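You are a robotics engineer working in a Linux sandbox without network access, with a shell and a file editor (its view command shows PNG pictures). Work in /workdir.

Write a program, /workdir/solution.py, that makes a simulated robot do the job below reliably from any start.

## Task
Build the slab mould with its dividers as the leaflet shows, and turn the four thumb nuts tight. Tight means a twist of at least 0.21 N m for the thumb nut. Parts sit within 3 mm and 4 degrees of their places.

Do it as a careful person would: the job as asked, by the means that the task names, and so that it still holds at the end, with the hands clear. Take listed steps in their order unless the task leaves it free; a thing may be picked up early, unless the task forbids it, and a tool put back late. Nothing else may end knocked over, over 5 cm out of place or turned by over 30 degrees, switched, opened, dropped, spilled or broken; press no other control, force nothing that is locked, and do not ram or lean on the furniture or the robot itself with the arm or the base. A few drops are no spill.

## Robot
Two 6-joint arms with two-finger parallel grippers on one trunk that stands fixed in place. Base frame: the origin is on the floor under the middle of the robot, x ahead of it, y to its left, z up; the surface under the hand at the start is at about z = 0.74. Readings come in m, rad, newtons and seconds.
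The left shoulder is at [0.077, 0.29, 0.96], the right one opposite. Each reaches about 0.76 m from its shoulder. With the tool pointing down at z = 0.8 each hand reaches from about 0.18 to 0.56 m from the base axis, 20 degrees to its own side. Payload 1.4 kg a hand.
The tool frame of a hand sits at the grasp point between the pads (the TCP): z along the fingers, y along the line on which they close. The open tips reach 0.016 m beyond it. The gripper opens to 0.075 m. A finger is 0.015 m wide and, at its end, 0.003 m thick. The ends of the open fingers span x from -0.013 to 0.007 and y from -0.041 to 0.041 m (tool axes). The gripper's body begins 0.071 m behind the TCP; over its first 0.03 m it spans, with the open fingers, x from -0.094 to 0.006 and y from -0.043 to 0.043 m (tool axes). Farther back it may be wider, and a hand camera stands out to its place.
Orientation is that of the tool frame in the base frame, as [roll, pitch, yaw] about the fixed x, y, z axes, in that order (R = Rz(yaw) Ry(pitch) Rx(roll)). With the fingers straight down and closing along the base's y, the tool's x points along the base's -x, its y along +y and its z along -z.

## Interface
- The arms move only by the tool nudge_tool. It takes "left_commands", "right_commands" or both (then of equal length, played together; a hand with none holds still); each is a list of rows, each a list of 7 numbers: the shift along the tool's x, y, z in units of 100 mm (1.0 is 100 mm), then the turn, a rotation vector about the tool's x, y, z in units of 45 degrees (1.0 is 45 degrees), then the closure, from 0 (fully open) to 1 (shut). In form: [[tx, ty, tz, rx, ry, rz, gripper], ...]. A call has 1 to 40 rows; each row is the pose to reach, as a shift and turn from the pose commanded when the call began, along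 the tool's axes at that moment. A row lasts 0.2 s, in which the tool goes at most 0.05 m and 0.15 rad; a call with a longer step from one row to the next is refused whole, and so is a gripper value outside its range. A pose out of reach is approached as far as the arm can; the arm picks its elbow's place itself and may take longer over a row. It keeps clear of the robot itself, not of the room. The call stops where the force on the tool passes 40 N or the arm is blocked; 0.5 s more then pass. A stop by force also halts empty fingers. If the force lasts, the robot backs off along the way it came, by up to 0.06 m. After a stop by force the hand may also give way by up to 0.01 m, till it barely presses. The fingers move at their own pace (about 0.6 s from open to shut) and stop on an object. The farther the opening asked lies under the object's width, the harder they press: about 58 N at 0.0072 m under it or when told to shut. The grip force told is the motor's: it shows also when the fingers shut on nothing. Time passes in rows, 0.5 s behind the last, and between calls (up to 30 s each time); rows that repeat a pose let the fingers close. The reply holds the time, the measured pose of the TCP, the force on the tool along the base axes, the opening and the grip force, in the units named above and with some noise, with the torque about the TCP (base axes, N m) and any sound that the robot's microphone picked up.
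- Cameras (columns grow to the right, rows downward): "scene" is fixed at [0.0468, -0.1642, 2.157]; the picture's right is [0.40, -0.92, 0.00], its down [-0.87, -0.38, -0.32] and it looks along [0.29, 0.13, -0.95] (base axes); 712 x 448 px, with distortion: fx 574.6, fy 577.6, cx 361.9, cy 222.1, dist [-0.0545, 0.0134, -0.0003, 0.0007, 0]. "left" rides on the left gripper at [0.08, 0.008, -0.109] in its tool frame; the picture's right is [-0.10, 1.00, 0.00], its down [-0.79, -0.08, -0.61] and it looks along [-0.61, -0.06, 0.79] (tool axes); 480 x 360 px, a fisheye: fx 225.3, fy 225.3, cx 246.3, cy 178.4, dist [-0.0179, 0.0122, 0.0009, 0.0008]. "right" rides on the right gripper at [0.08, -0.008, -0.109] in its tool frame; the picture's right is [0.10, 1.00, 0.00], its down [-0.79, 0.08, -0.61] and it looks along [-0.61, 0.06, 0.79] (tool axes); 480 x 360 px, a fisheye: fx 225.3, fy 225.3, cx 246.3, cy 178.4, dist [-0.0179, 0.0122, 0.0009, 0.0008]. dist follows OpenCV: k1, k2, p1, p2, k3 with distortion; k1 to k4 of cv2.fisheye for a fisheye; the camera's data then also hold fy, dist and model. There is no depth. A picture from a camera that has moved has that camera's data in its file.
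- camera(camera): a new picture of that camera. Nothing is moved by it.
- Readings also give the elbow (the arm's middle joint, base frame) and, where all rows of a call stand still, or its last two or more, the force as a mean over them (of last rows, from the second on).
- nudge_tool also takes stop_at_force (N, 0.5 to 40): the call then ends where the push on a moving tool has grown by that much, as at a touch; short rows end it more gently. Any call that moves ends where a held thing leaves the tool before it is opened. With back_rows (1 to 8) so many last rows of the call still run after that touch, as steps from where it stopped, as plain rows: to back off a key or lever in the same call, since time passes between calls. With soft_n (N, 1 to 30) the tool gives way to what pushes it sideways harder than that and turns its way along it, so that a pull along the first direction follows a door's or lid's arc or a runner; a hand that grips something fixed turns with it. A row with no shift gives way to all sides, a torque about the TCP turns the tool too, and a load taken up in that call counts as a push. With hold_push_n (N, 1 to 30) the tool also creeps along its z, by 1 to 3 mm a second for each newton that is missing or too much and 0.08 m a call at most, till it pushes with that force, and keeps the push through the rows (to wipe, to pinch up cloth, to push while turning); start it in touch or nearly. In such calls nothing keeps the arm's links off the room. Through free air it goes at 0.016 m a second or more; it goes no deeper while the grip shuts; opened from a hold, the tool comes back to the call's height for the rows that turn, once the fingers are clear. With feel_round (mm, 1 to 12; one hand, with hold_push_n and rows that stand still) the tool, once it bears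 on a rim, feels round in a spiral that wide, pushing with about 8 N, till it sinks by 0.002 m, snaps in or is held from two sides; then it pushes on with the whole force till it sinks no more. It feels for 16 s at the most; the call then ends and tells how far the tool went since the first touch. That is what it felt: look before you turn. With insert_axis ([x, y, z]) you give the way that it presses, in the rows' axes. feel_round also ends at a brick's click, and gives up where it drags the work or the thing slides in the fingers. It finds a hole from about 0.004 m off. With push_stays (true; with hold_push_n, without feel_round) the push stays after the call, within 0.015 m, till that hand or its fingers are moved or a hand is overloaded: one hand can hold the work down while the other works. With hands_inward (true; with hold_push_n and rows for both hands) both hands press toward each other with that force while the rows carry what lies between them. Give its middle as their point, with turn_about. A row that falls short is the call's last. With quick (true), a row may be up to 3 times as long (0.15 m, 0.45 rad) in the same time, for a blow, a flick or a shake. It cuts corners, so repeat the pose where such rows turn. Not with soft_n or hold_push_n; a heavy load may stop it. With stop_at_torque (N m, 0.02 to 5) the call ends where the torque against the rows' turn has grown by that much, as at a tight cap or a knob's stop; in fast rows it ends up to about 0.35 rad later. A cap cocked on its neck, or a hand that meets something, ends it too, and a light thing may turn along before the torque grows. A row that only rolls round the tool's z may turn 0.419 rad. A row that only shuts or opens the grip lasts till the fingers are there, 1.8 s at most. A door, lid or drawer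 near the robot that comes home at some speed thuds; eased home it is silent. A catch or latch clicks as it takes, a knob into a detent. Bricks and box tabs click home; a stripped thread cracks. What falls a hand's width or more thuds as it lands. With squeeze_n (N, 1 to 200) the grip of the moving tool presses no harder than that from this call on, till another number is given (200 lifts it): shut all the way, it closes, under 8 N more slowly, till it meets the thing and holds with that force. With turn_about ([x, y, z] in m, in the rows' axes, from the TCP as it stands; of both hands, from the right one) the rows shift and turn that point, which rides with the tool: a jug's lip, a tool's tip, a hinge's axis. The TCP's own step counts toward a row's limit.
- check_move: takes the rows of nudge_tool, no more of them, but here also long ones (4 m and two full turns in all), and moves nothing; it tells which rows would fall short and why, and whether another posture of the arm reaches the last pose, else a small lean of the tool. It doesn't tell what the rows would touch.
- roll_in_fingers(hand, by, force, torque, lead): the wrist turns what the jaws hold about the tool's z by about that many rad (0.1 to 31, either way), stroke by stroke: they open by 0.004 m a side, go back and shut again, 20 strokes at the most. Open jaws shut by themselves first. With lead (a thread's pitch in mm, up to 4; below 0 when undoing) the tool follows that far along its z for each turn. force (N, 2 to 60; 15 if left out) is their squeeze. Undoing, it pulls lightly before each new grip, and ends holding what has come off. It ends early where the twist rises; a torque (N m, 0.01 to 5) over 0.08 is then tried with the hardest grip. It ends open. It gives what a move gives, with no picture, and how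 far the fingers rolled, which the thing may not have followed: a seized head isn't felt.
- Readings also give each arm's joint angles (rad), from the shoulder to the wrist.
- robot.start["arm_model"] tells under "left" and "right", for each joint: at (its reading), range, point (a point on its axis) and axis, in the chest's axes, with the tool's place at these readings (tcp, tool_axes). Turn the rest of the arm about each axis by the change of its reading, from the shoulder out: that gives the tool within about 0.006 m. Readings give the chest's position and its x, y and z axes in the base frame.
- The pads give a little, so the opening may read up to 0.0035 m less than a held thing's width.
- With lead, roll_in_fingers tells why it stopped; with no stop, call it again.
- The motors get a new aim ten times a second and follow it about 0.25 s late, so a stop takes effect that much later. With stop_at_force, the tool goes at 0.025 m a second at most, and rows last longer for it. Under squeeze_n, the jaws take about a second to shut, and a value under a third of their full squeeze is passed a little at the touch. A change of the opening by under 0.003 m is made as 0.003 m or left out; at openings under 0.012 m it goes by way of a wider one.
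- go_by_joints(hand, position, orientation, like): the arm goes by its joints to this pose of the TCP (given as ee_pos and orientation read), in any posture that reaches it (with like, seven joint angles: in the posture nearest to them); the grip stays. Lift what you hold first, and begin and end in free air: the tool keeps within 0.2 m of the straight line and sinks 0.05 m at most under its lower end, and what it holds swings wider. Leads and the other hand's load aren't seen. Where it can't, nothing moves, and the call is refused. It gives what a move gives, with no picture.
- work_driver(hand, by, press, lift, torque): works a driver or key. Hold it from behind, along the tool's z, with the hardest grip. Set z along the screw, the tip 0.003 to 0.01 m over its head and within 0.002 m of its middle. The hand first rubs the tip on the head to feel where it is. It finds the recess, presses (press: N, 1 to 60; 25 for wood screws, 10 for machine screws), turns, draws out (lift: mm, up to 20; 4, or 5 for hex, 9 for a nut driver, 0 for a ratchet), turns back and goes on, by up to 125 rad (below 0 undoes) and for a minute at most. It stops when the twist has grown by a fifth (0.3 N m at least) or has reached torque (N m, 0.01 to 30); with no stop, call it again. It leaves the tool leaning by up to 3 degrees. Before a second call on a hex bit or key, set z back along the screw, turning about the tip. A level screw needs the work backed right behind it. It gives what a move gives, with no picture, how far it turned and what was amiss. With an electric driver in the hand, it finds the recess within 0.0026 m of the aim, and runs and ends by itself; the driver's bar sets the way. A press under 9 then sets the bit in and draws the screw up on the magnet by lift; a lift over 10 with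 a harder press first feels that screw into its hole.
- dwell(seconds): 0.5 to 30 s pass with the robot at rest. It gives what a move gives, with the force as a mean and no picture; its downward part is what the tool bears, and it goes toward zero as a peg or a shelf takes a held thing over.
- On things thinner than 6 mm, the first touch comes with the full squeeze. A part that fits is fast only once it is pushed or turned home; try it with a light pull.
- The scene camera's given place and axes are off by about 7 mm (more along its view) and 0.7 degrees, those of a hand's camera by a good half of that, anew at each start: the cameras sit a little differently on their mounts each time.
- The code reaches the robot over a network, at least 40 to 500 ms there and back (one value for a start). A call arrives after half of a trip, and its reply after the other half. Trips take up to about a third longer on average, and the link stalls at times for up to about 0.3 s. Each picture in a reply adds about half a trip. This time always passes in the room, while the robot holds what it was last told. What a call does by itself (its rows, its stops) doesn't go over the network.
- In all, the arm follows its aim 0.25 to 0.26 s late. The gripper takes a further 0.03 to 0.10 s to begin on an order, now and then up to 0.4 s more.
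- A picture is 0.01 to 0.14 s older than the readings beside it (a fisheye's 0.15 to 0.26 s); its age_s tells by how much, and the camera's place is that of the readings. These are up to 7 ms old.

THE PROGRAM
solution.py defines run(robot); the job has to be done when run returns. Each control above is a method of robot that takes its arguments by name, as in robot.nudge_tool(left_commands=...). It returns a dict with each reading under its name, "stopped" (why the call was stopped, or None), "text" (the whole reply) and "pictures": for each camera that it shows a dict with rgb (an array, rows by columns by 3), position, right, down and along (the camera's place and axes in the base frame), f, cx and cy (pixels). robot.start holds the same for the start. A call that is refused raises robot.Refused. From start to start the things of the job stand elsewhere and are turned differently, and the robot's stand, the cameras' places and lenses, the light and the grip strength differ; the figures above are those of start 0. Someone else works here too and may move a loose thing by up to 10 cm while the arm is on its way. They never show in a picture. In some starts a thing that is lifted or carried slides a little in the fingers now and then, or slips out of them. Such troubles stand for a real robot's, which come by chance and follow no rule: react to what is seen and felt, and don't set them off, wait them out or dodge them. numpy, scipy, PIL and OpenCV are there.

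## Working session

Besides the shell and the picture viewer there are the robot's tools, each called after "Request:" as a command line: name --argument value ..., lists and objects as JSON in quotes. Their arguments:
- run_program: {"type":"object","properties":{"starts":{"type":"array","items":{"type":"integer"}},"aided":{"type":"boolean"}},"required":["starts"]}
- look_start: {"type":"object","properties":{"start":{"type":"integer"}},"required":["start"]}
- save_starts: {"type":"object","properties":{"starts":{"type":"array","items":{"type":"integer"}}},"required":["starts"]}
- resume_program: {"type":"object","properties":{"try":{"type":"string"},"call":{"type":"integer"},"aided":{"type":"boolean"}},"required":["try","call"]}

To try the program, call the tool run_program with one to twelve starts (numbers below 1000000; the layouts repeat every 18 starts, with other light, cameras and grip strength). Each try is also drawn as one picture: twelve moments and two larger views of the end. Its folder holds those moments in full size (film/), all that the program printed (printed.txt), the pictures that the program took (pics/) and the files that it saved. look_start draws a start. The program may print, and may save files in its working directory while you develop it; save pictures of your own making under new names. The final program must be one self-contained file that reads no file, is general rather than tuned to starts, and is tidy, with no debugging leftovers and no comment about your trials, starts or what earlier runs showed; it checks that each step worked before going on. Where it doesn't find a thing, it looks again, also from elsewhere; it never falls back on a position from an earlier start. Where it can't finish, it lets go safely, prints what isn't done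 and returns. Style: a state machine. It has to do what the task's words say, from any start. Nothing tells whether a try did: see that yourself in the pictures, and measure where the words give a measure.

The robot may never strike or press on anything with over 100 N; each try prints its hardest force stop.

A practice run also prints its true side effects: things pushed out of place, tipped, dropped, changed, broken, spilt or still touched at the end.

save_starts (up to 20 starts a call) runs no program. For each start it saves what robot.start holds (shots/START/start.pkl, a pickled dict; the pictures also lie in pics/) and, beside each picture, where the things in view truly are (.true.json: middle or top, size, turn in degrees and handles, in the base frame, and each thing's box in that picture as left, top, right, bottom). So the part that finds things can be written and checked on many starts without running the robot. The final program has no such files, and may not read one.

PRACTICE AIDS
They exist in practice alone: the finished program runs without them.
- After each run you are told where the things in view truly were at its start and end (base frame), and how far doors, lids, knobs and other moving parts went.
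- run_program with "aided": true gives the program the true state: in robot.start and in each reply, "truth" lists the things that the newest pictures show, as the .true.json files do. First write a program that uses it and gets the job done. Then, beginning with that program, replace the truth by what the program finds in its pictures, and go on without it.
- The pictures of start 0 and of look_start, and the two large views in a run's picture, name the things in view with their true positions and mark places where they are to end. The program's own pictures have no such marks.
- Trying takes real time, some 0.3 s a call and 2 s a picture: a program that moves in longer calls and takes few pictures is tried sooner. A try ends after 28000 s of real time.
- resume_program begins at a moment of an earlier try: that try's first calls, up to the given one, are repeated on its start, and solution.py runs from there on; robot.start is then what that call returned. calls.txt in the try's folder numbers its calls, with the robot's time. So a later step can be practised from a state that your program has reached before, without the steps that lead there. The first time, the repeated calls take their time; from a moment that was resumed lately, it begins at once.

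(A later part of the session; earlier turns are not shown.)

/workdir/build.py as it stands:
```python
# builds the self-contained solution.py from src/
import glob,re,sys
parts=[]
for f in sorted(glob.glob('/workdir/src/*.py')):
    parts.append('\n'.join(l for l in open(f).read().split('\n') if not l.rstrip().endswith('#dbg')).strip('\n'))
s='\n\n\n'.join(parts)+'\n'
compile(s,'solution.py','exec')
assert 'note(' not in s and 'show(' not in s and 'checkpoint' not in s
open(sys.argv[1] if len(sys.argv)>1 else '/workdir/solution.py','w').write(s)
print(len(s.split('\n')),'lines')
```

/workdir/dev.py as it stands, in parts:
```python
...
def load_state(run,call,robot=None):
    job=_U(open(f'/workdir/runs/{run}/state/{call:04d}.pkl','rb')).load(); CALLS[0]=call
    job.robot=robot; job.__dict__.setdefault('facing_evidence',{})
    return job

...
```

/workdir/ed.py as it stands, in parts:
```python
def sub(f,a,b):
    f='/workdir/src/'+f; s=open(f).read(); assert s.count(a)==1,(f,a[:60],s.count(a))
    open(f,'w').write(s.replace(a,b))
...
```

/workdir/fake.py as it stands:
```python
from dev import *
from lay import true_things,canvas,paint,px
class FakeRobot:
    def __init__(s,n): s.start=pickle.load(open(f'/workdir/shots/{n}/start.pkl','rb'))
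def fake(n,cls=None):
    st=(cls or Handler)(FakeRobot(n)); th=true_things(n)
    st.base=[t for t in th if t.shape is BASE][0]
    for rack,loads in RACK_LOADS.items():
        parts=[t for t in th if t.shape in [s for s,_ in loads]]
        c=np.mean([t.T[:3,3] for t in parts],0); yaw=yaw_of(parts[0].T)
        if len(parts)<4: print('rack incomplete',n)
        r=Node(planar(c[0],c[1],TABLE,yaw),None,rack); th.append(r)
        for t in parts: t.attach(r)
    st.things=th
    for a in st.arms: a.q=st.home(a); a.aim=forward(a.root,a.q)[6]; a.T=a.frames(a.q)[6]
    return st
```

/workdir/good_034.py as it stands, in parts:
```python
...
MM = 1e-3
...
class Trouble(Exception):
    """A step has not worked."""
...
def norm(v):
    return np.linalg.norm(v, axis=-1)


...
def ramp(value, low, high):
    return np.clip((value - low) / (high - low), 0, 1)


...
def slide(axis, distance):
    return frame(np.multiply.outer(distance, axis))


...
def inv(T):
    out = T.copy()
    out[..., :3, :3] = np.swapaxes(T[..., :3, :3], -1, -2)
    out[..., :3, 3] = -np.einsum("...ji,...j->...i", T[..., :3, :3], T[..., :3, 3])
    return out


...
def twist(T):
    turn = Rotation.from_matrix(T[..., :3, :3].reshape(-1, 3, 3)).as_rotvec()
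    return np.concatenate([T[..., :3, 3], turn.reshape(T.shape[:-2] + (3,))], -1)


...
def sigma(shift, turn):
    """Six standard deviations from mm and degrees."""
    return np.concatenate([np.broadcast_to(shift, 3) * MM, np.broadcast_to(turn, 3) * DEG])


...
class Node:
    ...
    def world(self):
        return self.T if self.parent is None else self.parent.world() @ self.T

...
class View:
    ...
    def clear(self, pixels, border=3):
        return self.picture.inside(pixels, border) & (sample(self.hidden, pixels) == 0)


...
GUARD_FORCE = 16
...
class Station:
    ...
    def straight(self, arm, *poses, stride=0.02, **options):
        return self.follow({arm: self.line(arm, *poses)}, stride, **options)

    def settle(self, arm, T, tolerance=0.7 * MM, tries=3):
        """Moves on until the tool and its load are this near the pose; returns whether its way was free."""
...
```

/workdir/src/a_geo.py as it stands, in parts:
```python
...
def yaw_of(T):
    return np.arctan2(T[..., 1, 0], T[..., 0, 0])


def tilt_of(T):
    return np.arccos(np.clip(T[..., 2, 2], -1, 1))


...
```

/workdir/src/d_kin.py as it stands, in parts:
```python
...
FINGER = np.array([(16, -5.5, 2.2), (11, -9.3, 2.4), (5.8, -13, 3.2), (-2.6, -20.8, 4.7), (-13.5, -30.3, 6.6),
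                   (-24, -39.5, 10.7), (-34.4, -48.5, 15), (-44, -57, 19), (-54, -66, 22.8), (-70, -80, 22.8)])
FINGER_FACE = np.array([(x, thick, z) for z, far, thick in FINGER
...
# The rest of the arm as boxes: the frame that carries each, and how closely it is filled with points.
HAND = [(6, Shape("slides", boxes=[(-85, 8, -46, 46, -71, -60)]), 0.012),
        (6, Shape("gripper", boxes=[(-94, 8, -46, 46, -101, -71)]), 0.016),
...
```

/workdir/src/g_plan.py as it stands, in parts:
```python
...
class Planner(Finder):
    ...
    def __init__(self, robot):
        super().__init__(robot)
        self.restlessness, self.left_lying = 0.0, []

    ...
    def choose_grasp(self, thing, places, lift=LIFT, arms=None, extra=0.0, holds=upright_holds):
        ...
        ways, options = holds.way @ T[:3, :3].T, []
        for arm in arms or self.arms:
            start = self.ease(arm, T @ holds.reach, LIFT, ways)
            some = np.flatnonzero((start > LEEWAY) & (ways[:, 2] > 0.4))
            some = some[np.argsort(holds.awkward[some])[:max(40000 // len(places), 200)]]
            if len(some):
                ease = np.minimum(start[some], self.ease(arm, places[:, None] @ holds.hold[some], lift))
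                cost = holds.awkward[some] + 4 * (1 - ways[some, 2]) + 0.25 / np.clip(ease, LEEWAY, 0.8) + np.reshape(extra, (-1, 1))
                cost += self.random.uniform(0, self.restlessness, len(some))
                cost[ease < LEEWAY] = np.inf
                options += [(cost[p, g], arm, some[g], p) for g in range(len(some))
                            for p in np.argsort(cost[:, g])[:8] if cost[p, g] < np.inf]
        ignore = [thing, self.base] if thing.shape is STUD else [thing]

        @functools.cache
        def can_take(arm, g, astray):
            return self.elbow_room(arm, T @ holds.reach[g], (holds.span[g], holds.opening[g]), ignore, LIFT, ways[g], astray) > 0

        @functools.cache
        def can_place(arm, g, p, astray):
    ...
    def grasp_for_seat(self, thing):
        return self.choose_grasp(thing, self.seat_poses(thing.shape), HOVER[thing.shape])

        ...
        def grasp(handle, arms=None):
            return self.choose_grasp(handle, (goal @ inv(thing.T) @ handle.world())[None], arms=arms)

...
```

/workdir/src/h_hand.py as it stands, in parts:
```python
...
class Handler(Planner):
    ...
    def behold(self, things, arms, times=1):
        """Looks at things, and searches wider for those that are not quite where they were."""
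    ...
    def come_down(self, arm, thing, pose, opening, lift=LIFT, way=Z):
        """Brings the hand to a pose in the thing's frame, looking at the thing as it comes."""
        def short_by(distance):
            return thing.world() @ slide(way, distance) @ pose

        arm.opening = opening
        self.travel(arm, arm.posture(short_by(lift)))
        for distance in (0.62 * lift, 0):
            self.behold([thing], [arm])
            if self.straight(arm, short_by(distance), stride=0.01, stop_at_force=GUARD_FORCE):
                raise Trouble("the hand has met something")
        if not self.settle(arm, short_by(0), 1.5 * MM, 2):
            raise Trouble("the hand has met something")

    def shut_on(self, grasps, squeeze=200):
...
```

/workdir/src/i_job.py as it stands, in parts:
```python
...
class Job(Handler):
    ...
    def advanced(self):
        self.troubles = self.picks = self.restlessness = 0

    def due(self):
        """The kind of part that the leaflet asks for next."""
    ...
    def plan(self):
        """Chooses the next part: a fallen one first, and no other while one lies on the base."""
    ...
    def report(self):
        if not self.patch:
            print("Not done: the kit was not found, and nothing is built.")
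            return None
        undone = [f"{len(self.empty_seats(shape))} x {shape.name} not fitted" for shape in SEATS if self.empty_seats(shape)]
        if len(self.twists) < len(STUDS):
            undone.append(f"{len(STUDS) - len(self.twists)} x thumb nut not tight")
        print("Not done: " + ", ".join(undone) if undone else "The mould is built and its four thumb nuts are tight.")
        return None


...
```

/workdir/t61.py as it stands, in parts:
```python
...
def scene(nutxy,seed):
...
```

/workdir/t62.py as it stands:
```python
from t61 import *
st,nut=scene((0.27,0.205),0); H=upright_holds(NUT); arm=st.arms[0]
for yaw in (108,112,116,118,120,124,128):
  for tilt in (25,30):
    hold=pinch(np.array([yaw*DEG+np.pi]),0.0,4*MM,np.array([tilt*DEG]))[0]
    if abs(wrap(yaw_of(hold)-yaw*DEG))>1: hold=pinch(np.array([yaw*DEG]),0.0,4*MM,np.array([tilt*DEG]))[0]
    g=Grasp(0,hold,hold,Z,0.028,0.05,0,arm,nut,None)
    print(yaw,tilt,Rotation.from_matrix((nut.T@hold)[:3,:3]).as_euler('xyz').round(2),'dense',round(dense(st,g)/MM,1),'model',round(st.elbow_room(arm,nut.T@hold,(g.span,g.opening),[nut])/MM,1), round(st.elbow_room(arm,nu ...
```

```bash
cd /workdir; cp good_034.py solution.py; export OMP_NUM_THREADS=1 OPENBLAS_NUM_THREADS=1; time bash dry.sh > /dev/null; cat v/d0.txt v/d1.txt > /tmp/dry_before.txt; python3 - <<'E'
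from ed import *
sub('d_kin.py','''(-24, -39.5, 10.7), (-34.4, -48.5, 15), (-44, -57, 19), (-54, -66, 22.8), (-70, -80, 22.8)])''',
'''(-24, -41, 10.7), (-34.4, -54, 15), (-40, -64, 17.5), (-44, -77, 19.5), (-48, -92, 21),
                   (-54, -92, 22.8), (-70, -92, 22.8)])''')
sub('d_kin.py','(-85, 8, -46, 46, -71, -60)','(-94, 8, -46, 46, -71, -60)')
sub('g_plan.py','self.restlessness, self.left_lying = 0.0, []','self.restlessness, self.left_lying, self.bumps = 0.0, [], []')
sub('g_plan.py','''                cost += self.random.uniform(0, self.restlessness, len(some))
''','''                cost += self.random.uniform(0, self.restlessness, len(some))
                for bump in self.bumps:
                    cost += 6 * ramp(norm(twist(inv(bump) @ T @ holds.reach[some]) / sigma(20, 20)), 1, 0)
''')
sub('h_hand.py','''        for distance in (0.62 * lift, 0):
            self.behold([thing], [arm])
            if self.straight(arm, short_by(distance), stride=0.01, stop_at_force=GUARD_FORCE):
                raise Trouble("the hand has met something")
        if not self.settle(arm, short_by(0), 1.5 * MM, 2):
            raise Trouble("the hand has met something")
''','''        if not (step_to(0.62 * lift) and step_to(0) and self.settle(arm, short_by(0), 1.5 * MM, 2)):
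            self.bumps.append(short_by(0))
            raise Trouble("the hand has met something")
''')
sub('h_hand.py','''            return thing.world() @ slide(way, distance) @ pose

''','''            return thing.world() @ slide(way, distance) @ pose

        def step_to(distance):
            self.behold([thing], [arm])
            return not self.straight(arm, short_by(distance), stride=0.01, stop_at_force=GUARD_FORCE)

''')
sub('i_job.py','''        self.troubles = self.picks = self.restlessness = 0
''','''        self.troubles = self.picks = self.restlessness = 0
        self.bumps.clear()
''')
sub('i_job.py','''        print("Not done: " + ", ".join(undone) if undone else "The mould is built and its four thumb nuts are tight.")
''','''        print("Not done: " + ", ".join(undone) if undone else "The mould is built and its four thumb nuts are tight.")
        print("Twist felt on the thumb nuts, in N m:", list(self.twists.values()))
''')
s=open('dev.py').read()
s=s.replace("job.__dict__.setdefault('facing_evidence',{})","job.__dict__.setdefault('facing_evidence',{}); job.__dict__.setdefault('bumps',[])")
open('dev.py','w').write(s)
E
time bash dry.sh > /dev/null; cat v/d0.txt v/d1.txt > /tmp/dry_after.txt; paste -d'\n' /tmp/dry_before.txt /tmp/dry_after.txt | cut -c1-330
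```

```text
0 [4s] withdraw nut@[ 0.26 -0.36] | drag base [-45.  -0.] 0 c0 | stage end w 1.3 | hook clamp r -14 p20 @[ 0.564 -0.004] | hook clamp r -20 p35 @[0.59  0.007] | 240/0 | 230/8 | 240/0 | 235/8
0 [4s] withdraw nut@[ 0.26 -0.36] | drag base [-45.  -0.] 0 c0 | stage end w 1.3 | hook clamp r -14 p20 @[ 0.564 -0.004] | hook clamp r -20 p35 @[0.59  0.007] | 240/0 | 230/8 | 240/0 | 235/8
1 [3s] withdraw nut@[ 0.37 -0.11] | stage thumb 0.6 | stage thumb 0.8 | stage thumb 0.7 | drag base [-125.   20.] 0 c1 | drag rack [-16.   0.] 16 c0 | stage end w 7.0 | hook clamp r -26 p35 @[ 0.632 -0.087] | hook clamp r -38 p45 @[ 0.66  -0.077] | clamp 4.0 | 245/0 | 230/8 | 245/0 | 130/24
1 [3s] withdraw nut@[ 0.37 -0.11] | stage thumb 0.6 | stage thumb 0.8 | stage thumb 0.7 | drag base [-125.   20.] 0 c1 | drag rack [-16.   0.] 16 c0 | stage end w 7.0 | hook clamp r -26 p35 @[ 0.632 -0.087] | hook clamp r -38 p45 @[ 0.66  -0.077] | clamp 4.0 | 245/0 | 230/8 | 245/0 | 130/24
2 [2s] withdraw nut@[ 0.38 -0.31] | stage thumb 0.5 | drag base [-80.  -0.] 0 c0 | drag rack [-16.  10.] 0 c0 | long  3.8 | hook clamp l 14 p25 @[0.595 0.073] | hook clamp l -26 p50 @[ 0.626 -0.001] | clamp 4.2 | 230/8 | 240/0 | 230/8 | 240/0
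2 [3s] withdraw nut@[ 0.38 -0.31] | stage thumb 0.5 | drag base [-80.  -0.] 0 c0 | drag rack [-16.  10.] 0 c0 | long  3.8 | hook clamp l 14 p25 @[0.595 0.073] | hook clamp l -26 p50 @[ 0.626 -0.001] | clamp 4.2 | 230/8 | 240/0 | 230/8 | 240/0
3 [2s] withdraw nut@[ 0.36 -0.47] | stage thumb 0.4 | stage thumb 0.7 | drag base [-115.   20.] 1 c0 | end w 4.1 lean16 | stage end w 6.5 lean24 | hook clamp r -20 p25 @[ 0.593 -0.116] | hook clamp r -32 p35 @[ 0.62  -0.083] | 240/0 | 245/0 | 235/8 | 240/0
3 [3s] withdraw nut@[ 0.36 -0.47] | stage thumb 0.4 | stage thumb 0.7 | drag base [-115.   20.] 1 c0 | end w 4.1 lean16 | stage end w 6.5 lean24 | hook clamp r -20 p25 @[ 0.593 -0.116] | hook clamp r -32 p35 @[ 0.62  -0.083] | 240/0 | 245/0 | 235/8 | 240/0
4 [3s] withdraw nut@[ 0.68 -0.06] | stage thumb 0.6 | stage thumb 0.4 | stage thumb 1.0 | drag base [-85.  30.] 1 c0 | stage end w 6.9 | hook clamp r 14 p25 @[ 0.646 -0.35 ] | stage thumb 6.8 | hook clamp r -38 p50 @[ 0.66  -0.027] | clamp 4.4 | 230/8 | 240/0 | 105/16 | 240/0
4 [3s] withdraw nut@[ 0.68 -0.06] | stage thumb 0.6 | stage thumb 0.4 | stage thumb 1.0 | drag base [-85.  30.] 1 c0 | stage end w 6.9 | hook clamp r 14 p25 @[ 0.646 -0.35 ] | stage thumb 6.8 | hook clamp r -38 p50 @[ 0.66  -0.027] | clamp 4.4 | 230/8 | 240/0 | 105/16 | 240/0
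5 [3s] withdraw nut@[ 0.4  -0.19] | stage thumb 0.6 | stage thumb 0.5 | drag base [-105.  -30.] -6 c1 | drag rack [-24. -10.] -16 c1 | stage end w 8.3 lean40 | side  3.7 | long  3.8 | hook clamp l 26 p45 @[0.64  0.052] | clamp 4.5 | hook clamp l 32 p50 @[0.67  0.083] | clamp 5.2 | 245/0 | 240/0 | 95/24 | 230/8
5 [3s] withdraw nut@[ 0.4  -0.19] | stage thumb 0.6 | stage thumb 0.5 | drag base [-105.  -30.] -6 c1 | drag rack [-24. -10.] -16 c1 | stage end w 8.3 lean40 | side  3.7 | long  3.8 | hook clamp l 26 p45 @[0.64  0.052] | clamp 4.5 | hook clamp l 32 p50 @[0.67  0.083] | clamp 5.2 | 245/0 | 240/0 | 95/24 | 230/8
6 [6s] withdraw nut@[0.28 0.07] | stage thumb 0.4 | stage thumb 0.4 | drag base [-55.  -0.] -1 c0 | end w 3.7 | hook clamp r -14 p15 @[ 0.557 -0.067] | hook clamp l -20 p45 @[ 0.59  -0.043] | 240/0 | 235/8 | 245/0 | 235/8
6 [9s] withdraw nut@[0.28 0.07] | stage thumb 0.4 | stage thumb 0.4 | drag base [-55.  -0.] -1 c0 | end w 3.7 | hook clamp r -14 p15 @[ 0.557 -0.067] | hook clamp l -20 p45 @[ 0.59  -0.043] | 240/0 | 235/8 | 245/0 | 235/8
7 [3s] withdraw nut@[ 0.39 -0.13] | stage thumb 0.8 | stage thumb 0.7 | stage thumb 0.6 | drag base [-80. -30.] 1 c0 | end w 5.4 lean16 | hook clamp l 14 p25 @[0.604 0.066] | hook clamp l 26 p35 @[0.63  0.039] | clamp 3.8 | 240/0 | 235/8 | 245/0 | 235/8
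7 [4s] withdraw nut@[ 0.39 -0.13] | stage thumb 0.8 | stage thumb 0.7 | stage thumb 0.6 | drag base [-80. -30.] 1 c0 | end w 5.4 lean16 | hook clamp l 14 p25 @[0.604 0.066] | hook clamp l 26 p35 @[0.63  0.039] | clamp 3.8 | 240/0 | 235/8 | 245/0 | 235/8
8 [3s] withdraw nut@[ 0.39 -0.22] | stage thumb 1.0 | stage thumb 0.7 | stage thumb 0.4 | drag base [-110.   30.] -3 c1 | drag rack [0. 0.] 16 c0 | stage end w 1.8 | stage end w 9.7 lean16 | hook clamp r -26 p35 @[ 0.638 -0.105] | hook clamp r -32 p50 @[ 0.67  -0.083] | clamp 5.1 | 245/0 | 235/8 | 240/0 | 75/24
8 [3s] withdraw nut@[ 0.39 -0.22] | stage thumb 1.0 | stage thumb 0.8 | stage thumb 0.4 | drag base [-110.   30.] -3 c1 | drag rack [0. 0.] 16 c0 | stage end w 1.8 | stage end w 9.7 lean16 | hook clamp r -26 p35 @[ 0.638 -0.105] | hook clamp r -32 p50 @[ 0.67  -0.083] | clamp 5.1 | 245/0 | 235/8 | 240/0 | 75/24
9 [3s] withdraw nut@[ 0.35 -0.17] | stage thumb 0.6 | stage thumb 0.7 | stage thumb 0.5 | stage thumb 0.8 | drag base [-110.   10.] 6 c0 | drag rack [-8.  0.] -4 c0 | end w 6.7 lean16 | hook clamp l -20 p50 @[ 0.592 -0.043] | hook clamp r -26 p40 @[ 0.63  -0.039] | clamp 3.9 | 235/0 | 245/0 | 230/8 | 240/0
9 [2s] withdraw nut@[ 0.35 -0.17] | stage thumb 0.6 | stage thumb 0.7 | stage thumb 0.5 | stage thumb 0.8 | drag base [-110.   10.] 6 c0 | drag rack [-8.  0.] -4 c0 | end w 6.7 lean16 | hook clamp l -20 p50 @[ 0.592 -0.043] | hook clamp r -26 p40 @[ 0.63  -0.039] | clamp 3.9 | 235/0 | 245/0 | 230/8 | 240/0
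10 [3s] withdraw nut@[ 0.36 -0.25] | stage thumb 0.7 | stage thumb 0.8 | drag base [-80.  10.] 0 c0 | stage end w 3.4 | stage thumb 2.3 | hook clamp r -20 p30 @[ 0.6   -0.046] | hook clamp r -26 p35 @[ 0.63  -0.039] | clamp 3.8 | 245/0 | 230/8 | 245/0 | 230/8
10 [3s] withdraw nut@[ 0.36 -0.25] | stage thumb 0.7 | stage thumb 0.8 | drag base [-80.  10.] 0 c0 | stage end w 3.4 | stage thumb 2.3 | hook clamp r -20 p30 @[ 0.6   -0.046] | hook clamp r -26 p35 @[ 0.63  -0.039] | clamp 3.8 | 245/0 | 230/8 | 245/0 | 230/8
11 [6s] withdraw nut@[0.29 0.03] | stage thumb 1.0 | drag base [-30. -30.] 1 c0 | end w 4.0 lean16 | hook clamp l 14 p20 @[0.578 0.108] | 240/0 | 245/0 | 230/8 | 240/0
11 [7s] withdraw nut@[0.29 0.03] | stage thumb 1.0 | drag base [-30. -30.] 1 c0 | end w 4.0 lean16 | hook clamp l 14 p20 @[0.578 0.108] | 240/0 | 245/0 | 240/0 | 230/8
12 [2s] withdraw nut@[ 0.34 -0.44] | stage thumb 0.6 | stage thumb 0.5 | stage thumb 0.9 | drag base [-110.   40.] 0 c1 | stage end w 6.8 lean32 | hook clamp r -26 p25 @[ 0.59  -0.094] | hook clamp r -32 p35 @[ 0.62  -0.083] | 240/0 | 245/0 | 240/0 | 130/16
12 [3s] withdraw nut@[ 0.34 -0.44] | stage thumb 0.6 | stage thumb 0.5 | stage thumb 0.9 | drag base [-110.   40.] 0 c1 | stage end w 6.8 lean32 | hook clamp r -26 p25 @[ 0.59  -0.094] | hook clamp r -32 p35 @[ 0.62  -0.083] | 240/0 | 245/0 | 240/0 | 130/16
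13 [3s] withdraw nut@[ 0.29 -0.11] | drag base [-40.  -0.] -1 c0 | clamp 5.7 | hook clamp l 20 p35 @[ 0.59  -0.007] | 240/0 | 245/0 | 230/8 | 235/8
13 [5s] withdraw nut@[ 0.29 -0.11] | drag base [-40.  -0.] -1 c0 | clamp 5.7 | hook clamp l 20 p35 @[ 0.59  -0.007] | 240/0 | 245/0 | 230/8 | 235/8
14 [2s] withdraw nut@[ 0.37 -0.36] | stage thumb 0.8 | stage thumb 1.1 | drag base [-80.  10.] 0 c0 | drag rack [0. 0.] 8 c0 | end w 6.6 lean16 | long  3.5 | hook clamp r -20 p30 @[ 0.594 -0.046] | hook clamp r -26 p35 @[ 0.63  -0.039] | clamp 3.9 | 245/0 | 230/8 | 240/0 | 230/8
14 [3s] withdraw nut@[ 0.37 -0.36] | stage thumb 0.8 | stage thumb 1.1 | drag base [-80.  10.] 0 c0 | drag rack [0. 0.] 8 c0 | end w 6.6 lean16 | long  3.5 | hook clamp r -20 p30 @[ 0.594 -0.046] | hook clamp r -26 p35 @[ 0.63  -0.039] | clamp 3.9 | 245/0 | 230/8 | 240/0 | 230/8
15 [2s] withdraw nut@[ 0.43 -0.41] | stage thumb 1.1 | drag base [-85.  20.] 0 c1 | stage thumb 0.5 | stage thumb 0.4 | stage thumb 0.8 | drag rack [-24.   0.] 12 c0 | end w 5.7 lean24 | stage end w 7.1 lean32 | hook clamp r -20 p35 @[ 0.632 -0.112] | clamp 3.8 | hook clamp r -32 p45 @[ 0.67  -0.083] | clamp 4.7 | 230/8 | 240/0 
15 [3s] withdraw nut@[ 0.43 -0.41] | stage thumb 1.1 | drag base [-85.  20.] 0 c1 | stage thumb 0.5 | stage thumb 0.4 | stage thumb 0.9 | drag rack [-24.   0.] 12 c0 | end w 5.7 lean24 | stage end w 7.1 lean32 | hook clamp r -20 p35 @[ 0.632 -0.112] | clamp 3.8 | hook clamp r -32 p45 @[ 0.67  -0.083] | clamp 4.7 | 230/8 | 240/0 
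16 [3s] withdraw nut@[ 0.34 -0.24] | stage thumb 0.5 | stage thumb 0.5 | stage thumb 0.7 | drag base [-110.  -30.] 0 c1 | drag rack [-8.  0.] 8 c0 | stage end w 6.5 lean24 | long  3.6 | hook clamp r -20 p25 @[ 0.601 -0.109] | hook clamp r -32 p35 @[ 0.62  -0.083] | 245/0 | 240/0 | 240/0 | 120/16
16 [3s] withdraw nut@[ 0.34 -0.24] | stage thumb 0.5 | stage thumb 0.5 | stage thumb 0.7 | drag base [-110.  -30.] 0 c1 | drag rack [-8.  0.] 8 c0 | stage end w 6.5 lean24 | long  3.6 | hook clamp r -20 p25 @[ 0.601 -0.109] | hook clamp r -32 p35 @[ 0.62  -0.083] | 245/0 | 240/0 | 240/0 | 120/16
17 [4s] withdraw nut@[ 0.39 -0.2 ] | stage thumb 0.6 | stage thumb 0.5 | stage thumb 1.3 | drag base [-115.   -0.] -1 c1 | stage thumb 0.4 | drag rack [0. 0.] 12 c0 | stage end w 7.2 lean32 | long  4.8 | hook clamp r -26 p40 @[ 0.632 -0.039] | clamp 3.6 | hook clamp r -38 p40 @[ 0.649 -0.088] | 240/0 | 235/8 | 240/0 | 130/24
17 [4s] withdraw nut@[ 0.39 -0.2 ] | stage thumb 0.6 | stage thumb 0.5 | stage thumb 1.3 | drag base [-115.   -0.] -1 c1 | stage thumb 0.5 | drag rack [0. 0.] 12 c0 | stage end w 7.2 lean32 | long  4.8 | hook clamp r -26 p40 @[ 0.632 -0.039] | clamp 3.6 | hook clamp r -38 p40 @[ 0.649 -0.088] | 240/0 | 235/8 | 240/0 | 130/24
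real	3m22.507s
user	6m35.383s
sys	0m4.611s

real	3m54.512s
user	7m35.406s
sys	0m4.622s
```

```bash
cd /workdir; export OMP_NUM_THREADS=1 OPENBLAS_NUM_THREADS=1; python3 t62.py | sed -n 5,10p; cat > t63.py <<'E'
from t61 import *
st,nut=scene((0.27,0.205),0)
for k in range(3):
    g=st.grasp_for_seat(nut); print('bumps',k,g.arm.hand,round(g.cost,1),round(180-tilt_of(g.hold)/DEG),round(yaw_of(nut.T@g.hold)/DEG)); st.bumps.append(nut.T@g.reach)
gap=float(sys.argv[1])*MM; out=[]
for x,y in [(s*(0.095+0.0142+gap),y) for s in(-1,1) for y in (-0.13,-0.08,0,0.08,0.13)]+[(x,s*(0.131+0.0142+gap)) for s in (-1,1) for x in (-0.08,0,0.08)]:
    st,nut=scene((0.39+x,0.062+y),0); st.twists={n:1 for n in st.things if n.shape is NUT and n is not nut}; st.to_arrange=[]
    for r in [t for t in st.things if t.shape in RACK_LOADS]: st.things.remove(r)
    try: s=st.plan(); out.append(f"({x*1e3:.0f},{y*1e3:.0f}) {s} {st.grasp and round(st.grasp.cost,1)}{'*' if st.spot is not None else ''}")
    except Trouble as e: out.append(f'({x*1e3:.0f},{y*1e3:.0f}) NONE')
print(sys.argv[1],' | '.join(out))
E
(python3 t63.py 4 > /tmp/a.txt 2>&1 & python3 t63.py 14 > /tmp/b.txt 2>&1; wait); cat /tmp/a.txt; tail -1 /tmp/b.txt
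mv src src_new; cp -r src_bak_0830 src; sed -i 's/st.bumps.append(nut.T@g.reach)/pass/' t63.py; (python3 t63.py 4 > /tmp/a0.txt 2>&1 & python3 t63.py 14 > /tmp/b0.txt 2>&1; wait); rm -r src; mv src_new src; echo OLD; tail -qn1 /tmp/a0.txt /tmp/b0.txt; grep -c bumps src/*.py
```

```text
116 25 [3.14 0.44 2.02] dense -4.9 model -5.5 -6.5
116 30 [3.14 0.52 2.02] dense 0.7 model 0.0 -3.2
118 25 [3.14 0.44 2.06] dense -3.9 model -3.8 -6.6
118 30 [3.14 0.52 2.06] dense 0.7 model 1.2 -2.4
120 25 [3.14 0.44 2.09] dense -3.0 model -3.5 -6.1
120 30 [3.14 0.52 2.09] dense 1.1 model -0.4 -4.4
bumps 0 left 2.1 40 100
bumps 1 left 2.7 25 -80
bumps 2 left 5.2 25 -100
4 (-113,-130) pick 5.0* | (-113,-80) fetch None | (-113,0) NONE | (-113,80) pick 8.0 | (-113,130) fetch None | (113,-130) pick 3.4 | (113,-80) pick 8.3 | (113,0) pick 5.7* | (113,80) pick 5.0* | (113,130) pick 0.7* | (-80,-149) pick 4.5 | (0,-149) pick 3.8 | (80,-149) pick 1.3 | (-80,149) pick 4.9 | (0,149) pick 4.6 | (80,149) pick 3.0
14 (-123,-130) pick 6.8* | (-123,-80) pick 8.2 | (-123,0) pick 8.0 | (-123,80) pick 4.4 | (-123,130) pick 6.1 | (123,-130) pick 1.0 | (123,-80) pick 5.4 | (123,0) pick 8.9 | (123,80) pick 3.8* | (123,130) pick 3.9 | (-80,-159) pick 1.4 | (0,-159) pick 1.1 | (80,-159) pick 1.0 | (-80,159) pick 2.1 | (0,159) pick 2.0 | (80,159) pick 2.2
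OLD
4 (-113,-130) pick 5.0* | (-113,-80) fetch None | (-113,0) NONE | (-113,80) pick 8.0 | (-113,130) fetch None | (113,-130) pick 3.4 | (113,-80) pick 8.3 | (113,0) pick 5.7* | (113,80) pick 5.0* | (113,130) pick 0.7* | (-80,-149) pick 1.6 | (0,-149) pick 3.8 | (80,-149) pick 2.1 | (-80,149) pick 4.6 | (0,149) pick 4.5 | (80,149) pick 2.1
14 (-123,-130) pick 6.8* | (-123,-80) pick 8.2 | (-123,0) pick 8.0 | (-123,80) pick 4.4 | (-123,130) pick 6.1 | (123,-130) pick 1.0 | (123,-80) pick 5.4 | (123,0) pick 8.9 | (123,80) pick 3.8* | (123,130) pick 3.9 | (-80,-159) pick 1.3 | (0,-159) pick 0.9 | (80,-159) pick 0.9 | (-80,159) pick 2.1 | (0,159) pick 2.0 | (80,159) pick 2.0
src/a_geo.py:0
src/b_shapes.py:0
src/c_vision.py:0
src/d_kin.py:0
src/e_arm.py:0
src/f_find.py:0
src/g_plan.py:2
src/h_hand.py:1
src/i_job.py:1
```

```bash
cd /workdir && ls && python3 build.py && wc solution.py && diff <(cat good_034.py) solution.py | head -150
```

```text
K.pkl
__pycache__
build.py
cal0.pkl
cal1.pkl
cal2.pkl
cam.py
cases
cases.sh
dev.py
dims.py
donors.pkl
dry.sh
ed.py
ends.py
fake.py
ft.py
good_034.py
lay.py
lg.sh
lib.py
meas.py
mont.py
old
pairs.pkl
pics
plot.py
probe.py
rk.py
runs
shots
solution.py
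src
src_bak_0245
src_bak_0340
src_bak_0555
src_bak_0830
src_v1
src_v2
start0
stub.py
syn.py
t1.py
t10.py
t11.py
t12.py
t13.py
t14.py
t15.py
t16.py
t17.py
t18.py
t19.py
t2.py
t20.py
t21.py
t22.py
t23.py
t24.py
t25.py
t26.py
t27.py
t28.py
t29.py
t3.py
t30.py
t31.py
t32.py
t33.py
t34.py
t35.py
t36.py
t37.py
t4.py
t40.py
t41.py
t42.py
t43.py
t44.py
t45.py
t46.py
t47.py
t48.py
t49.py
t5.py
t50.py
t51.py
t52.py
t53.py
t54.py
t55.py
t56.py
t57.py
t58.py
t59.py
t6.py
t60.py
t61.py
t62.py
t63.py
t7.py
t8.py
t9.py
tex.py
tr.py
tri.py
tt.py
v
2507 lines
  2506  15356 126516 solution.py
700c700,701
<                    (-24, -39.5, 10.7), (-34.4, -48.5, 15), (-44, -57, 19), (-54, -66, 22.8), (-70, -80, 22.8)])
---
>                    (-24, -41, 10.7), (-34.4, -54, 15), (-40, -64, 17.5), (-44, -77, 19.5), (-48, -92, 21),
>                    (-54, -92, 22.8), (-70, -92, 22.8)])
704c705
< HAND = [(6, Shape("slides", boxes=[(-85, 8, -46, 46, -71, -60)]), 0.012),
---
> HAND = [(6, Shape("slides", boxes=[(-94, 8, -46, 46, -71, -60)]), 0.012),
1484c1485
<         self.restlessness, self.left_lying = 0.0, []
---
>         self.restlessness, self.left_lying, self.bumps = 0.0, [], []
1525a1527,1528
>                 for bump in self.bumps:
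>                     cost += 6 * ramp(norm(twist(inv(bump) @ T @ holds.reach[some]) / sigma(20, 20)), 1, 0)
1958a1962,1965
>         def step_to(distance):
>             self.behold([thing], [arm])
>             return not self.straight(arm, short_by(distance), stride=0.01, stop_at_force=GUARD_FORCE)
> 
1961,1965c1968,1969
<         for distance in (0.62 * lift, 0):
<             self.behold([thing], [arm])
<             if self.straight(arm, short_by(distance), stride=0.01, stop_at_force=GUARD_FORCE):
<                 raise Trouble("the hand has met something")
<         if not self.settle(arm, short_by(0), 1.5 * MM, 2):
---
>         if not (step_to(0.62 * lift) and step_to(0) and self.settle(arm, short_by(0), 1.5 * MM, 2)):
>             self.bumps.append(short_by(0))
2245a2250
>         self.bumps.clear()
2495a2501
>         print("Twist felt on the thumb nuts, in N m:", list(self.twists.values()))
```

Request:
run_program --starts '[212,213,214,215,216,217]'

```text
start 212: the program ran to its end; ended at 1812 s after 880 calls; force stops 0; side effects: none; picture: runs/038_start212/film.png
truly, at the start (base frame, m): slab mould base middle [0.495, -0.05, 0.784], turned -90.0 degrees; grooved end wall middle [0.554, 0.188, 0.762], turned -88.0 degrees; side wall middle [0.493, -0.356, 0.768], turned -70.0 degrees; long divider middle [0.577, -0.325, 0.768], turned -70.0 degrees; clamp bar middle [0.632, -0.052, 0.746], turned -89.0 degrees; grooved end wall middle [0.625, 0.205, 0.762], turned -93.0 degrees; side wall middle [0.535, -0.34, 0.768], turned -70.0 degrees; long divider middle [0.619, -0.309, 0.768], turned -70.0 degrees; clamp bar middle [0.678, -0.05, 0.746], turned -90.0 degrees; short divider middle [0.409, 0.256, 0.768],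 turned -2.0 degrees; short divider middle [0.407, 0.216, 0.768], turned -2.0 degrees; short divider middle [0.406, 0.176, 0.768], turned -2.0 degrees; short divider middle [0.404, 0.136, 0.768], turned -2.0 degrees; thumb nut middle [0.352, -0.005, 0.748], turned 8.0 degrees; thumb nut middle [0.424, -0.356, 0.748], turned -90.0 degrees; thumb nut middle [0.355, 0.082, 0.748], turned -147.0 degrees
truly, at the end (base frame, m): slab mould base middle [0.395, -0.042, 0.784], turned -90.0 degrees; grooved end wall middle [0.394, 0.068, 0.778], turned 0.0 degrees; side wall middle [0.32, -0.043, 0.778], turned 90.0 degrees; long divider middle [0.371, -0.043, 0.778], turned -89.0 degrees; clamp bar middle [0.469, -0.042, 0.807], turned -89.0 degrees; grooved end wall middle [0.396, -0.152, 0.778], turned -180.0 degrees; side wall middle [0.469, -0.041, 0.778], turned 90.0 degrees; long divider middle [0.419, -0.042, 0.778], turned 91.0 degrees; clamp bar middle [0.322, -0.042, 0.807], turned -89.0 degrees; short divider middle [0.394, 0.018, 0.778], turned 1.0 degrees; short divider middle [0.395, -0.023, 0.778], turned 1.0 degrees; short divider middle [0.395, -0.063, 0.778], turned 1.0 degrees; short divider middle [0.396, -0.103, 0.778], turned 1.0 degrees; thumb nut middle [0.469, 0.071, 0.821], turned 69.0 degrees; thumb nut middle [0.47, -0.153, 0.821], turned -79.0 degrees; thumb nut middle [0.322, -0.154, 0.821], turned -157.0 degrees
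put_down: the thumb nut has slipped out of the right hand
The mould is built and its four thumb nuts are tight.
Twist felt on the thumb nuts, in N m: [0.45, 0.48, 0.49, 0.5]

start 213: the program ran to its end; ended at 2289 s after 1065 calls; force stops 0; side effects: none; picture: runs/038_start213/film.png
truly, at the start (base frame, m): slab mould base middle [0.545, -0.1, 0.784], turned -90.0 degrees; grooved end wall middle [0.631, 0.147, 0.762], turned -92.0 degrees; side wall middle [0.476, -0.402, 0.768], turned -92.0 degrees; long divider middle [0.566, -0.405, 0.768], turned -92.0 degrees; clamp bar middle [0.67, -0.117, 0.746], turned -88.0 degrees; grooved end wall middle [0.68, 0.128, 0.762], turned -88.0 degrees; side wall middle [0.521, -0.404, 0.768], turned -92.0 degrees; long divider middle [0.611, -0.406, 0.768], turned -92.0 degrees; clamp bar middle [0.728, -0.1, 0.746], turned -90.0 degrees; short divider middle [0.488, 0.21, 0.768], turned -10.0 degrees; short divider middle [0.481, 0.17, 0.768], turned -10.0 degrees; short divider middle [0.475, 0.131, 0.768], turned -10.0 degrees; short divider middle [0.468, 0.091, 0.768], turned -10.0 degrees; thumb nut middle [0.396, -0.247, 0.748], turned -7.0 degrees; thumb nut middle [0.412, 0.003, 0.748], turned -48.0 degrees; thumb nut middle [0.424, -0.304, 0.748], turned -162.0 degrees
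truly, at the end (base frame, m): slab mould base middle [0.465, -0.08, 0.784], turned -89.0 degrees; grooved end wall middle [0.464, 0.03, 0.778], turned 1.0 degrees; side wall middle [0.391, -0.081, 0.778], turned 91.0 degrees; long divider middle [0.441, -0.081, 0.778], turned -90.0 degrees; clamp bar middle [0.539, -0.078, 0.807], turned -89.0 degrees; grooved end wall middle [0.467, -0.19, 0.778], turned -179.0 degrees; side wall middle [0.54, -0.08, 0.778], turned -89.0 degrees; long divider middle [0.489, -0.08, 0.778], turned 90.0 degrees; clamp bar middle [0.392, -0.08, 0.807], turned -89.0 degrees; short divider middle [0.465, -0.02, 0.778], turned 1.0 degrees; short divider middle [0.465, -0.06, 0.778], turned 1.0 degrees; short divider middle [0.466, -0.1, 0.778], turned 1.0 degrees; short divider middle [0.465, -0.14, 0.778], turned 1.0 degrees; thumb nut middle [0.538, 0.033, 0.821], turned -102.0 degrees; thumb nut middle [0.393, -0.193, 0.821], turned -26.0 degrees; thumb nut middle [0.541, -0.191, 0.821], turned 10.0 degrees
pick: the thumb nut is not where it was
The mould is built and its four thumb nuts are tight.
Twist felt on the thumb nuts, in N m: [0.46, 0.48, 0.47, 0.45]

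start 214: the program ran to its end; ended at 1466 s after 851 calls; force stops 0; side effects: none; picture: runs/038_start214/film.png
truly, at the start (base frame, m): slab mould base middle [0.508, -0.114, 0.784], turned -90.0 degrees; grooved end wall middle [0.541, 0.129, 0.762], turned -105.0 degrees; side wall middle [0.49, -0.405, 0.768], turned -78.0 degrees; long divider middle [0.578, -0.386, 0.768], turned -78.0 degrees; clamp bar middle [0.639, -0.115, 0.746], turned -89.0 degrees; grooved end wall middle [0.641, 0.153, 0.762], turned -101.0 degrees; side wall middle [0.534, -0.396, 0.768], turned -78.0 degrees; long divider middle [0.622, -0.377, 0.768], turned -78.0 degrees; clamp bar middle [0.678, -0.1, 0.746], turned -90.0 degrees; short divider middle [0.387, 0.192, 0.768], turned 4.0 degrees; short divider middle [0.389, 0.153, 0.768], turned 4.0 degrees; short divider middle [0.392, 0.113, 0.768], turned 4.0 degrees; short divider middle [0.394, 0.073, 0.768], turned 4.0 degrees; thumb nut middle [0.371, -0.193, 0.748], turned 92.0 degrees; thumb nut middle [0.336, -0.322, 0.748], turned 73.0 degrees; thumb nut middle [0.36, -0.267, 0.748], turned 8.0 degrees
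truly, at the end (base frame, m): slab mould base middle [0.4, -0.155, 0.784], turned -92.0 degrees; grooved end wall middle [0.404, -0.045, 0.778], turned -2.0 degrees; side wall middle [0.326, -0.153, 0.778], turned 88.0 degrees; long divider middle [0.377, -0.153, 0.778], turned 88.0 degrees; clamp bar middle [0.474, -0.157, 0.807], turned -92.0 degrees; grooved end wall middle [0.397, -0.264, 0.778], turned 178.0 degrees; side wall middle [0.475, -0.156, 0.778], turned 88.0 degrees; long divider middle [0.425, -0.155, 0.778], turned 88.0 degrees; clamp bar middle [0.327, -0.152, 0.807], turned -92.0 degrees; short divider middle [0.403, -0.094, 0.778], turned -2.0 degrees; short divider middle [0.401, -0.134, 0.778], turned -2.0 degrees; short divider middle [0.401, -0.174, 0.778], turned -2.0 degrees; short divider middle [0.399, -0.214, 0.778], turned -2.0 degrees; thumb nut middle [0.471, -0.269, 0.821], turned 17.0 degrees; thumb nut middle [0.329, -0.04, 0.821], turned 143.0 degrees; thumb nut middle [0.477, -0.045, 0.821], turned 35.0 degrees
The mould is built and its four thumb nuts are tight.
Twist felt on the thumb nuts, in N m: [0.49, 0.48, 0.47, 0.54]

start 215: the program ran to its end; ended at 2040 s after 939 calls; force stops 0; side effects: none; picture: runs/038_start215/film.png
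truly, at the start (base frame, m): slab mould base middle [0.553, -0.043, 0.784], turned -88.0 degrees; grooved end wall middle [0.578, 0.195, 0.762], turned -94.0 degrees; side wall middle [0.503, -0.349, 0.768], turned -74.0 degrees; long divider middle [0.589, -0.324, 0.768], turned -74.0 degrees; clamp bar middle [0.68, -0.05, 0.746], turned -90.0 degrees; grooved end wall middle [0.69, 0.187, 0.762], turned -89.0 degrees; side wall middle [0.546, -0.337, 0.768], turned -74.0 degrees; long divider middle [0.632, -0.312, 0.768], turned -74.0 degrees; clamp bar middle [0.717, -0.11, 0.746], turned 91.0 degrees; short divider middle [0.447, 0.272, 0.768], turned 3.0 degrees; short divider middle [0.449, 0.232, 0.768], turned 3.0 degrees; short divider middle [0.451, 0.192, 0.768], turned 3.0 degrees; short divider middle [0.452, 0.152, 0.768], turned 3.0 degrees; thumb nut middle [0.38, -0.108, 0.748], turned 148.0 degrees; thumb nut middle [0.417, 0.051, 0.748], turned -64.0 degrees; thumb nut middle [0.374, -0.233, 0.748], turned 159.0 degrees
truly, at the end (base frame, m): slab mould base middle [0.443, -0.035, 0.784], turned -90.0 degrees; grooved end wall middle [0.443, 0.075, 0.778], turned 0.0 degrees; side wall middle [0.369, -0.034, 0.778], turned 90.0 degrees; long divider middle [0.419, -0.035, 0.778], turned 90.0 degrees; clamp bar middle [0.517, -0.035, 0.807], turned -90.0 degrees; grooved end wall middle [0.443, -0.145, 0.778], turned 180.0 degrees; side wall middle [0.517, -0.034, 0.778], turned 90.0 degrees; long divider middle [0.467, -0.035, 0.778], turned 90.0 degrees; clamp bar middle [0.369, -0.035, 0.807], turned 90.0 degrees; short divider middle [0.443, 0.025, 0.778], turned -1.0 degrees; short divider middle [0.443, -0.015, 0.778], turned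 -1.0 degrees; short divider middle [0.444, -0.055, 0.778], turned -1.0 degrees; short divider middle [0.444, -0.095, 0.778], turned 0.0 degrees; thumb nut middle [0.368, -0.147, 0.821], turned 75.0 degrees; thumb nut middle [0.516, -0.147, 0.821], turned 132.0 degrees; thumb nut middle [0.369, 0.077, 0.821], turned 87.0 degrees
survey: one end wall is not in sight
The mould is built and its four thumb nuts are tight.
Twist felt on the thumb nuts, in N m: [0.51, 0.46, 0.49, 0.46]

start 216: the program ran to its end; ended at 1439 s after 816 calls; force stops 0; side effects: none; picture: runs/038_start216/film.png
truly, at the start (base frame, m): slab mould base middle [0.457, -0.002, 0.784], turned -90.0 degrees; grooved end wall middle [0.522, 0.196, 0.762], turned 170.0 degrees; side wall middle [0.437, -0.3, 0.768], turned -69.0 degrees; long divider middle [0.52, -0.267, 0.768], turned -69.0 degrees; clamp bar middle [0.591, -0.007, 0.746], turned -89.0 degrees; grooved end wall middle [0.57, 0.3, 0.762], turned -179.0 degrees; side wall middle [0.479, -0.284, 0.768], turned -69.0 degrees; long divider middle [0.562, -0.251, 0.768], turned -69.0 degrees; clamp bar middle [0.628, 0.0, 0.746], turned -90.0 degrees; short divider middle [0.353, 0.296, 0.768], turned -7.0 degrees; short divider middle [0.348, 0.256, 0.768], turned -7.0 degrees; short divider middle [0.344, 0.216, 0.768], turned -7.0 degrees; short divider middle [0.339, 0.177, 0.768], turned -7.0 degrees; thumb nut middle [0.279, -0.025, 0.748], turned -43.0 degrees; thumb nut middle [0.304, -0.233, 0.748], turned -83.0 degrees; thumb nut middle [0.248, -0.136, 0.748], turned -173.0 degrees
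truly, at the end (base frame, m): slab mould base middle [0.414, -0.001, 0.784], turned -90.0 degrees; grooved end wall middle [0.414, -0.111, 0.778], turned -180.0 degrees; side wall middle [0.339, -0.001, 0.778], turned 90.0 degrees; long divider middle [0.437, -0.002, 0.778], turned 90.0 degrees; clamp bar middle [0.488, -0.001, 0.807], turned -90.0 degrees; grooved end wall middle [0.413, 0.108, 0.778], turned 0.0 degrees; side wall middle [0.487, -0.001, 0.778], turned 90.0 degrees; long divider middle [0.389, -0.002, 0.778], turned -90.0 degrees; clamp bar middle [0.339, -0.001, 0.807], turned -90.0 degrees; short divider middle [0.413, 0.058, 0.778], turned 0.0 degrees; short divider middle [0.413, 0.018, 0.778], turned 0.0 degrees; short divider middle [0.413, -0.022, 0.778], turned 0.0 degrees; short divider middle [0.413, -0.063, 0.778], turned 0.0 degrees; thumb nut middle [0.339, 0.11, 0.821], turned 6.0 degrees; thumb nut middle [0.34, -0.114, 0.821], turned -94.0 degrees; thumb nut middle [0.487, 0.111, 0.821], turned -165.0 degrees
pick: the end wall is not where it was
pick: the end wall faces the other way
The mould is built and its four thumb nuts are tight.
Twist felt on the thumb nuts, in N m: [0.5, 0.45, 0.45, 0.53]

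start 217: the program ran to its end; ended at 1848 s after 948 calls; force stops 0; side effects: none; picture: runs/038_start217/film.png
truly, at the start (base frame, m): slab mould base middle [0.542, -0.108, 0.784], turned -89.0 degrees; grooved end wall middle [0.647, 0.099, 0.762], turned 151.0 degrees; side wall middle [0.469, -0.396, 0.768], turned -94.0 degrees; long divider middle [0.559, -0.402, 0.768], turned -94.0 degrees; clamp bar middle [0.679, -0.103, 0.746], turned -96.0 degrees; grooved end wall middle [0.776, 0.193, 0.762], turned -170.0 degrees; side wall middle [0.514, -0.399, 0.768], turned -94.0 degrees; long divider middle [0.604, -0.405, 0.768], turned -94.0 degrees; clamp bar middle [0.728, -0.1, 0.746], turned -90.0 degrees; short divider middle [0.458, 0.2, 0.768], turned 7.0 degrees; short divider middle [0.462, 0.161, 0.768], turned 7.0 degrees; short divider middle [0.467, 0.121, 0.768], turned 7.0 degrees; short divider middle [0.472, 0.081, 0.768], turned 7.0 degrees; thumb nut middle [0.354, 0.22, 0.748], turned 68.0 degrees; thumb nut middle [0.411, -0.114, 0.748], turned -80.0 degrees; thumb nut middle [0.4, -0.046, 0.748], turned -148.0 degrees
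truly, at the end (base frame, m): slab mould base middle [0.421, -0.087, 0.784], turned -89.0 degrees; grooved end wall middle [0.42, 0.022, 0.778], turned 1.0 degrees; side wall middle [0.347, -0.087, 0.778], turned 91.0 degrees; long divider middle [0.446, -0.087, 0.778], turned -89.0 degrees; clamp bar middle [0.495, -0.086, 0.807], turned -89.0 degrees; grooved end wall middle [0.423, -0.198, 0.778], turned -179.0 degrees; side wall middle [0.496, -0.087, 0.778], turned 91.0 degrees; long divider middle [0.398, -0.087, 0.778], turned -89.0 degrees; clamp bar middle [0.348, -0.088, 0.807], turned -89.0 degrees; short divider middle [0.421, -0.028, 0.778], turned 1.0 degrees; short divider middle [0.422, -0.067, 0.778], turned 1.0 degrees; short divider middle [0.422, -0.107, 0.778], turned 1.0 degrees; short divider middle [0.423, -0.147, 0.778], turned 1.0 degrees; thumb nut middle [0.346, 0.024, 0.821], turned -78.0 degrees; thumb nut middle [0.496, -0.199, 0.821], turned -149.0 degrees; thumb nut middle [0.348, -0.2, 0.821], turned 123.0 degrees
fit: the clamp bar has slipped out of the right hand
The mould is built and its four thumb nuts are tight.
Twist felt on the thumb nuts, in N m: [0.45, 0.45, 0.47, 0.47]
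```

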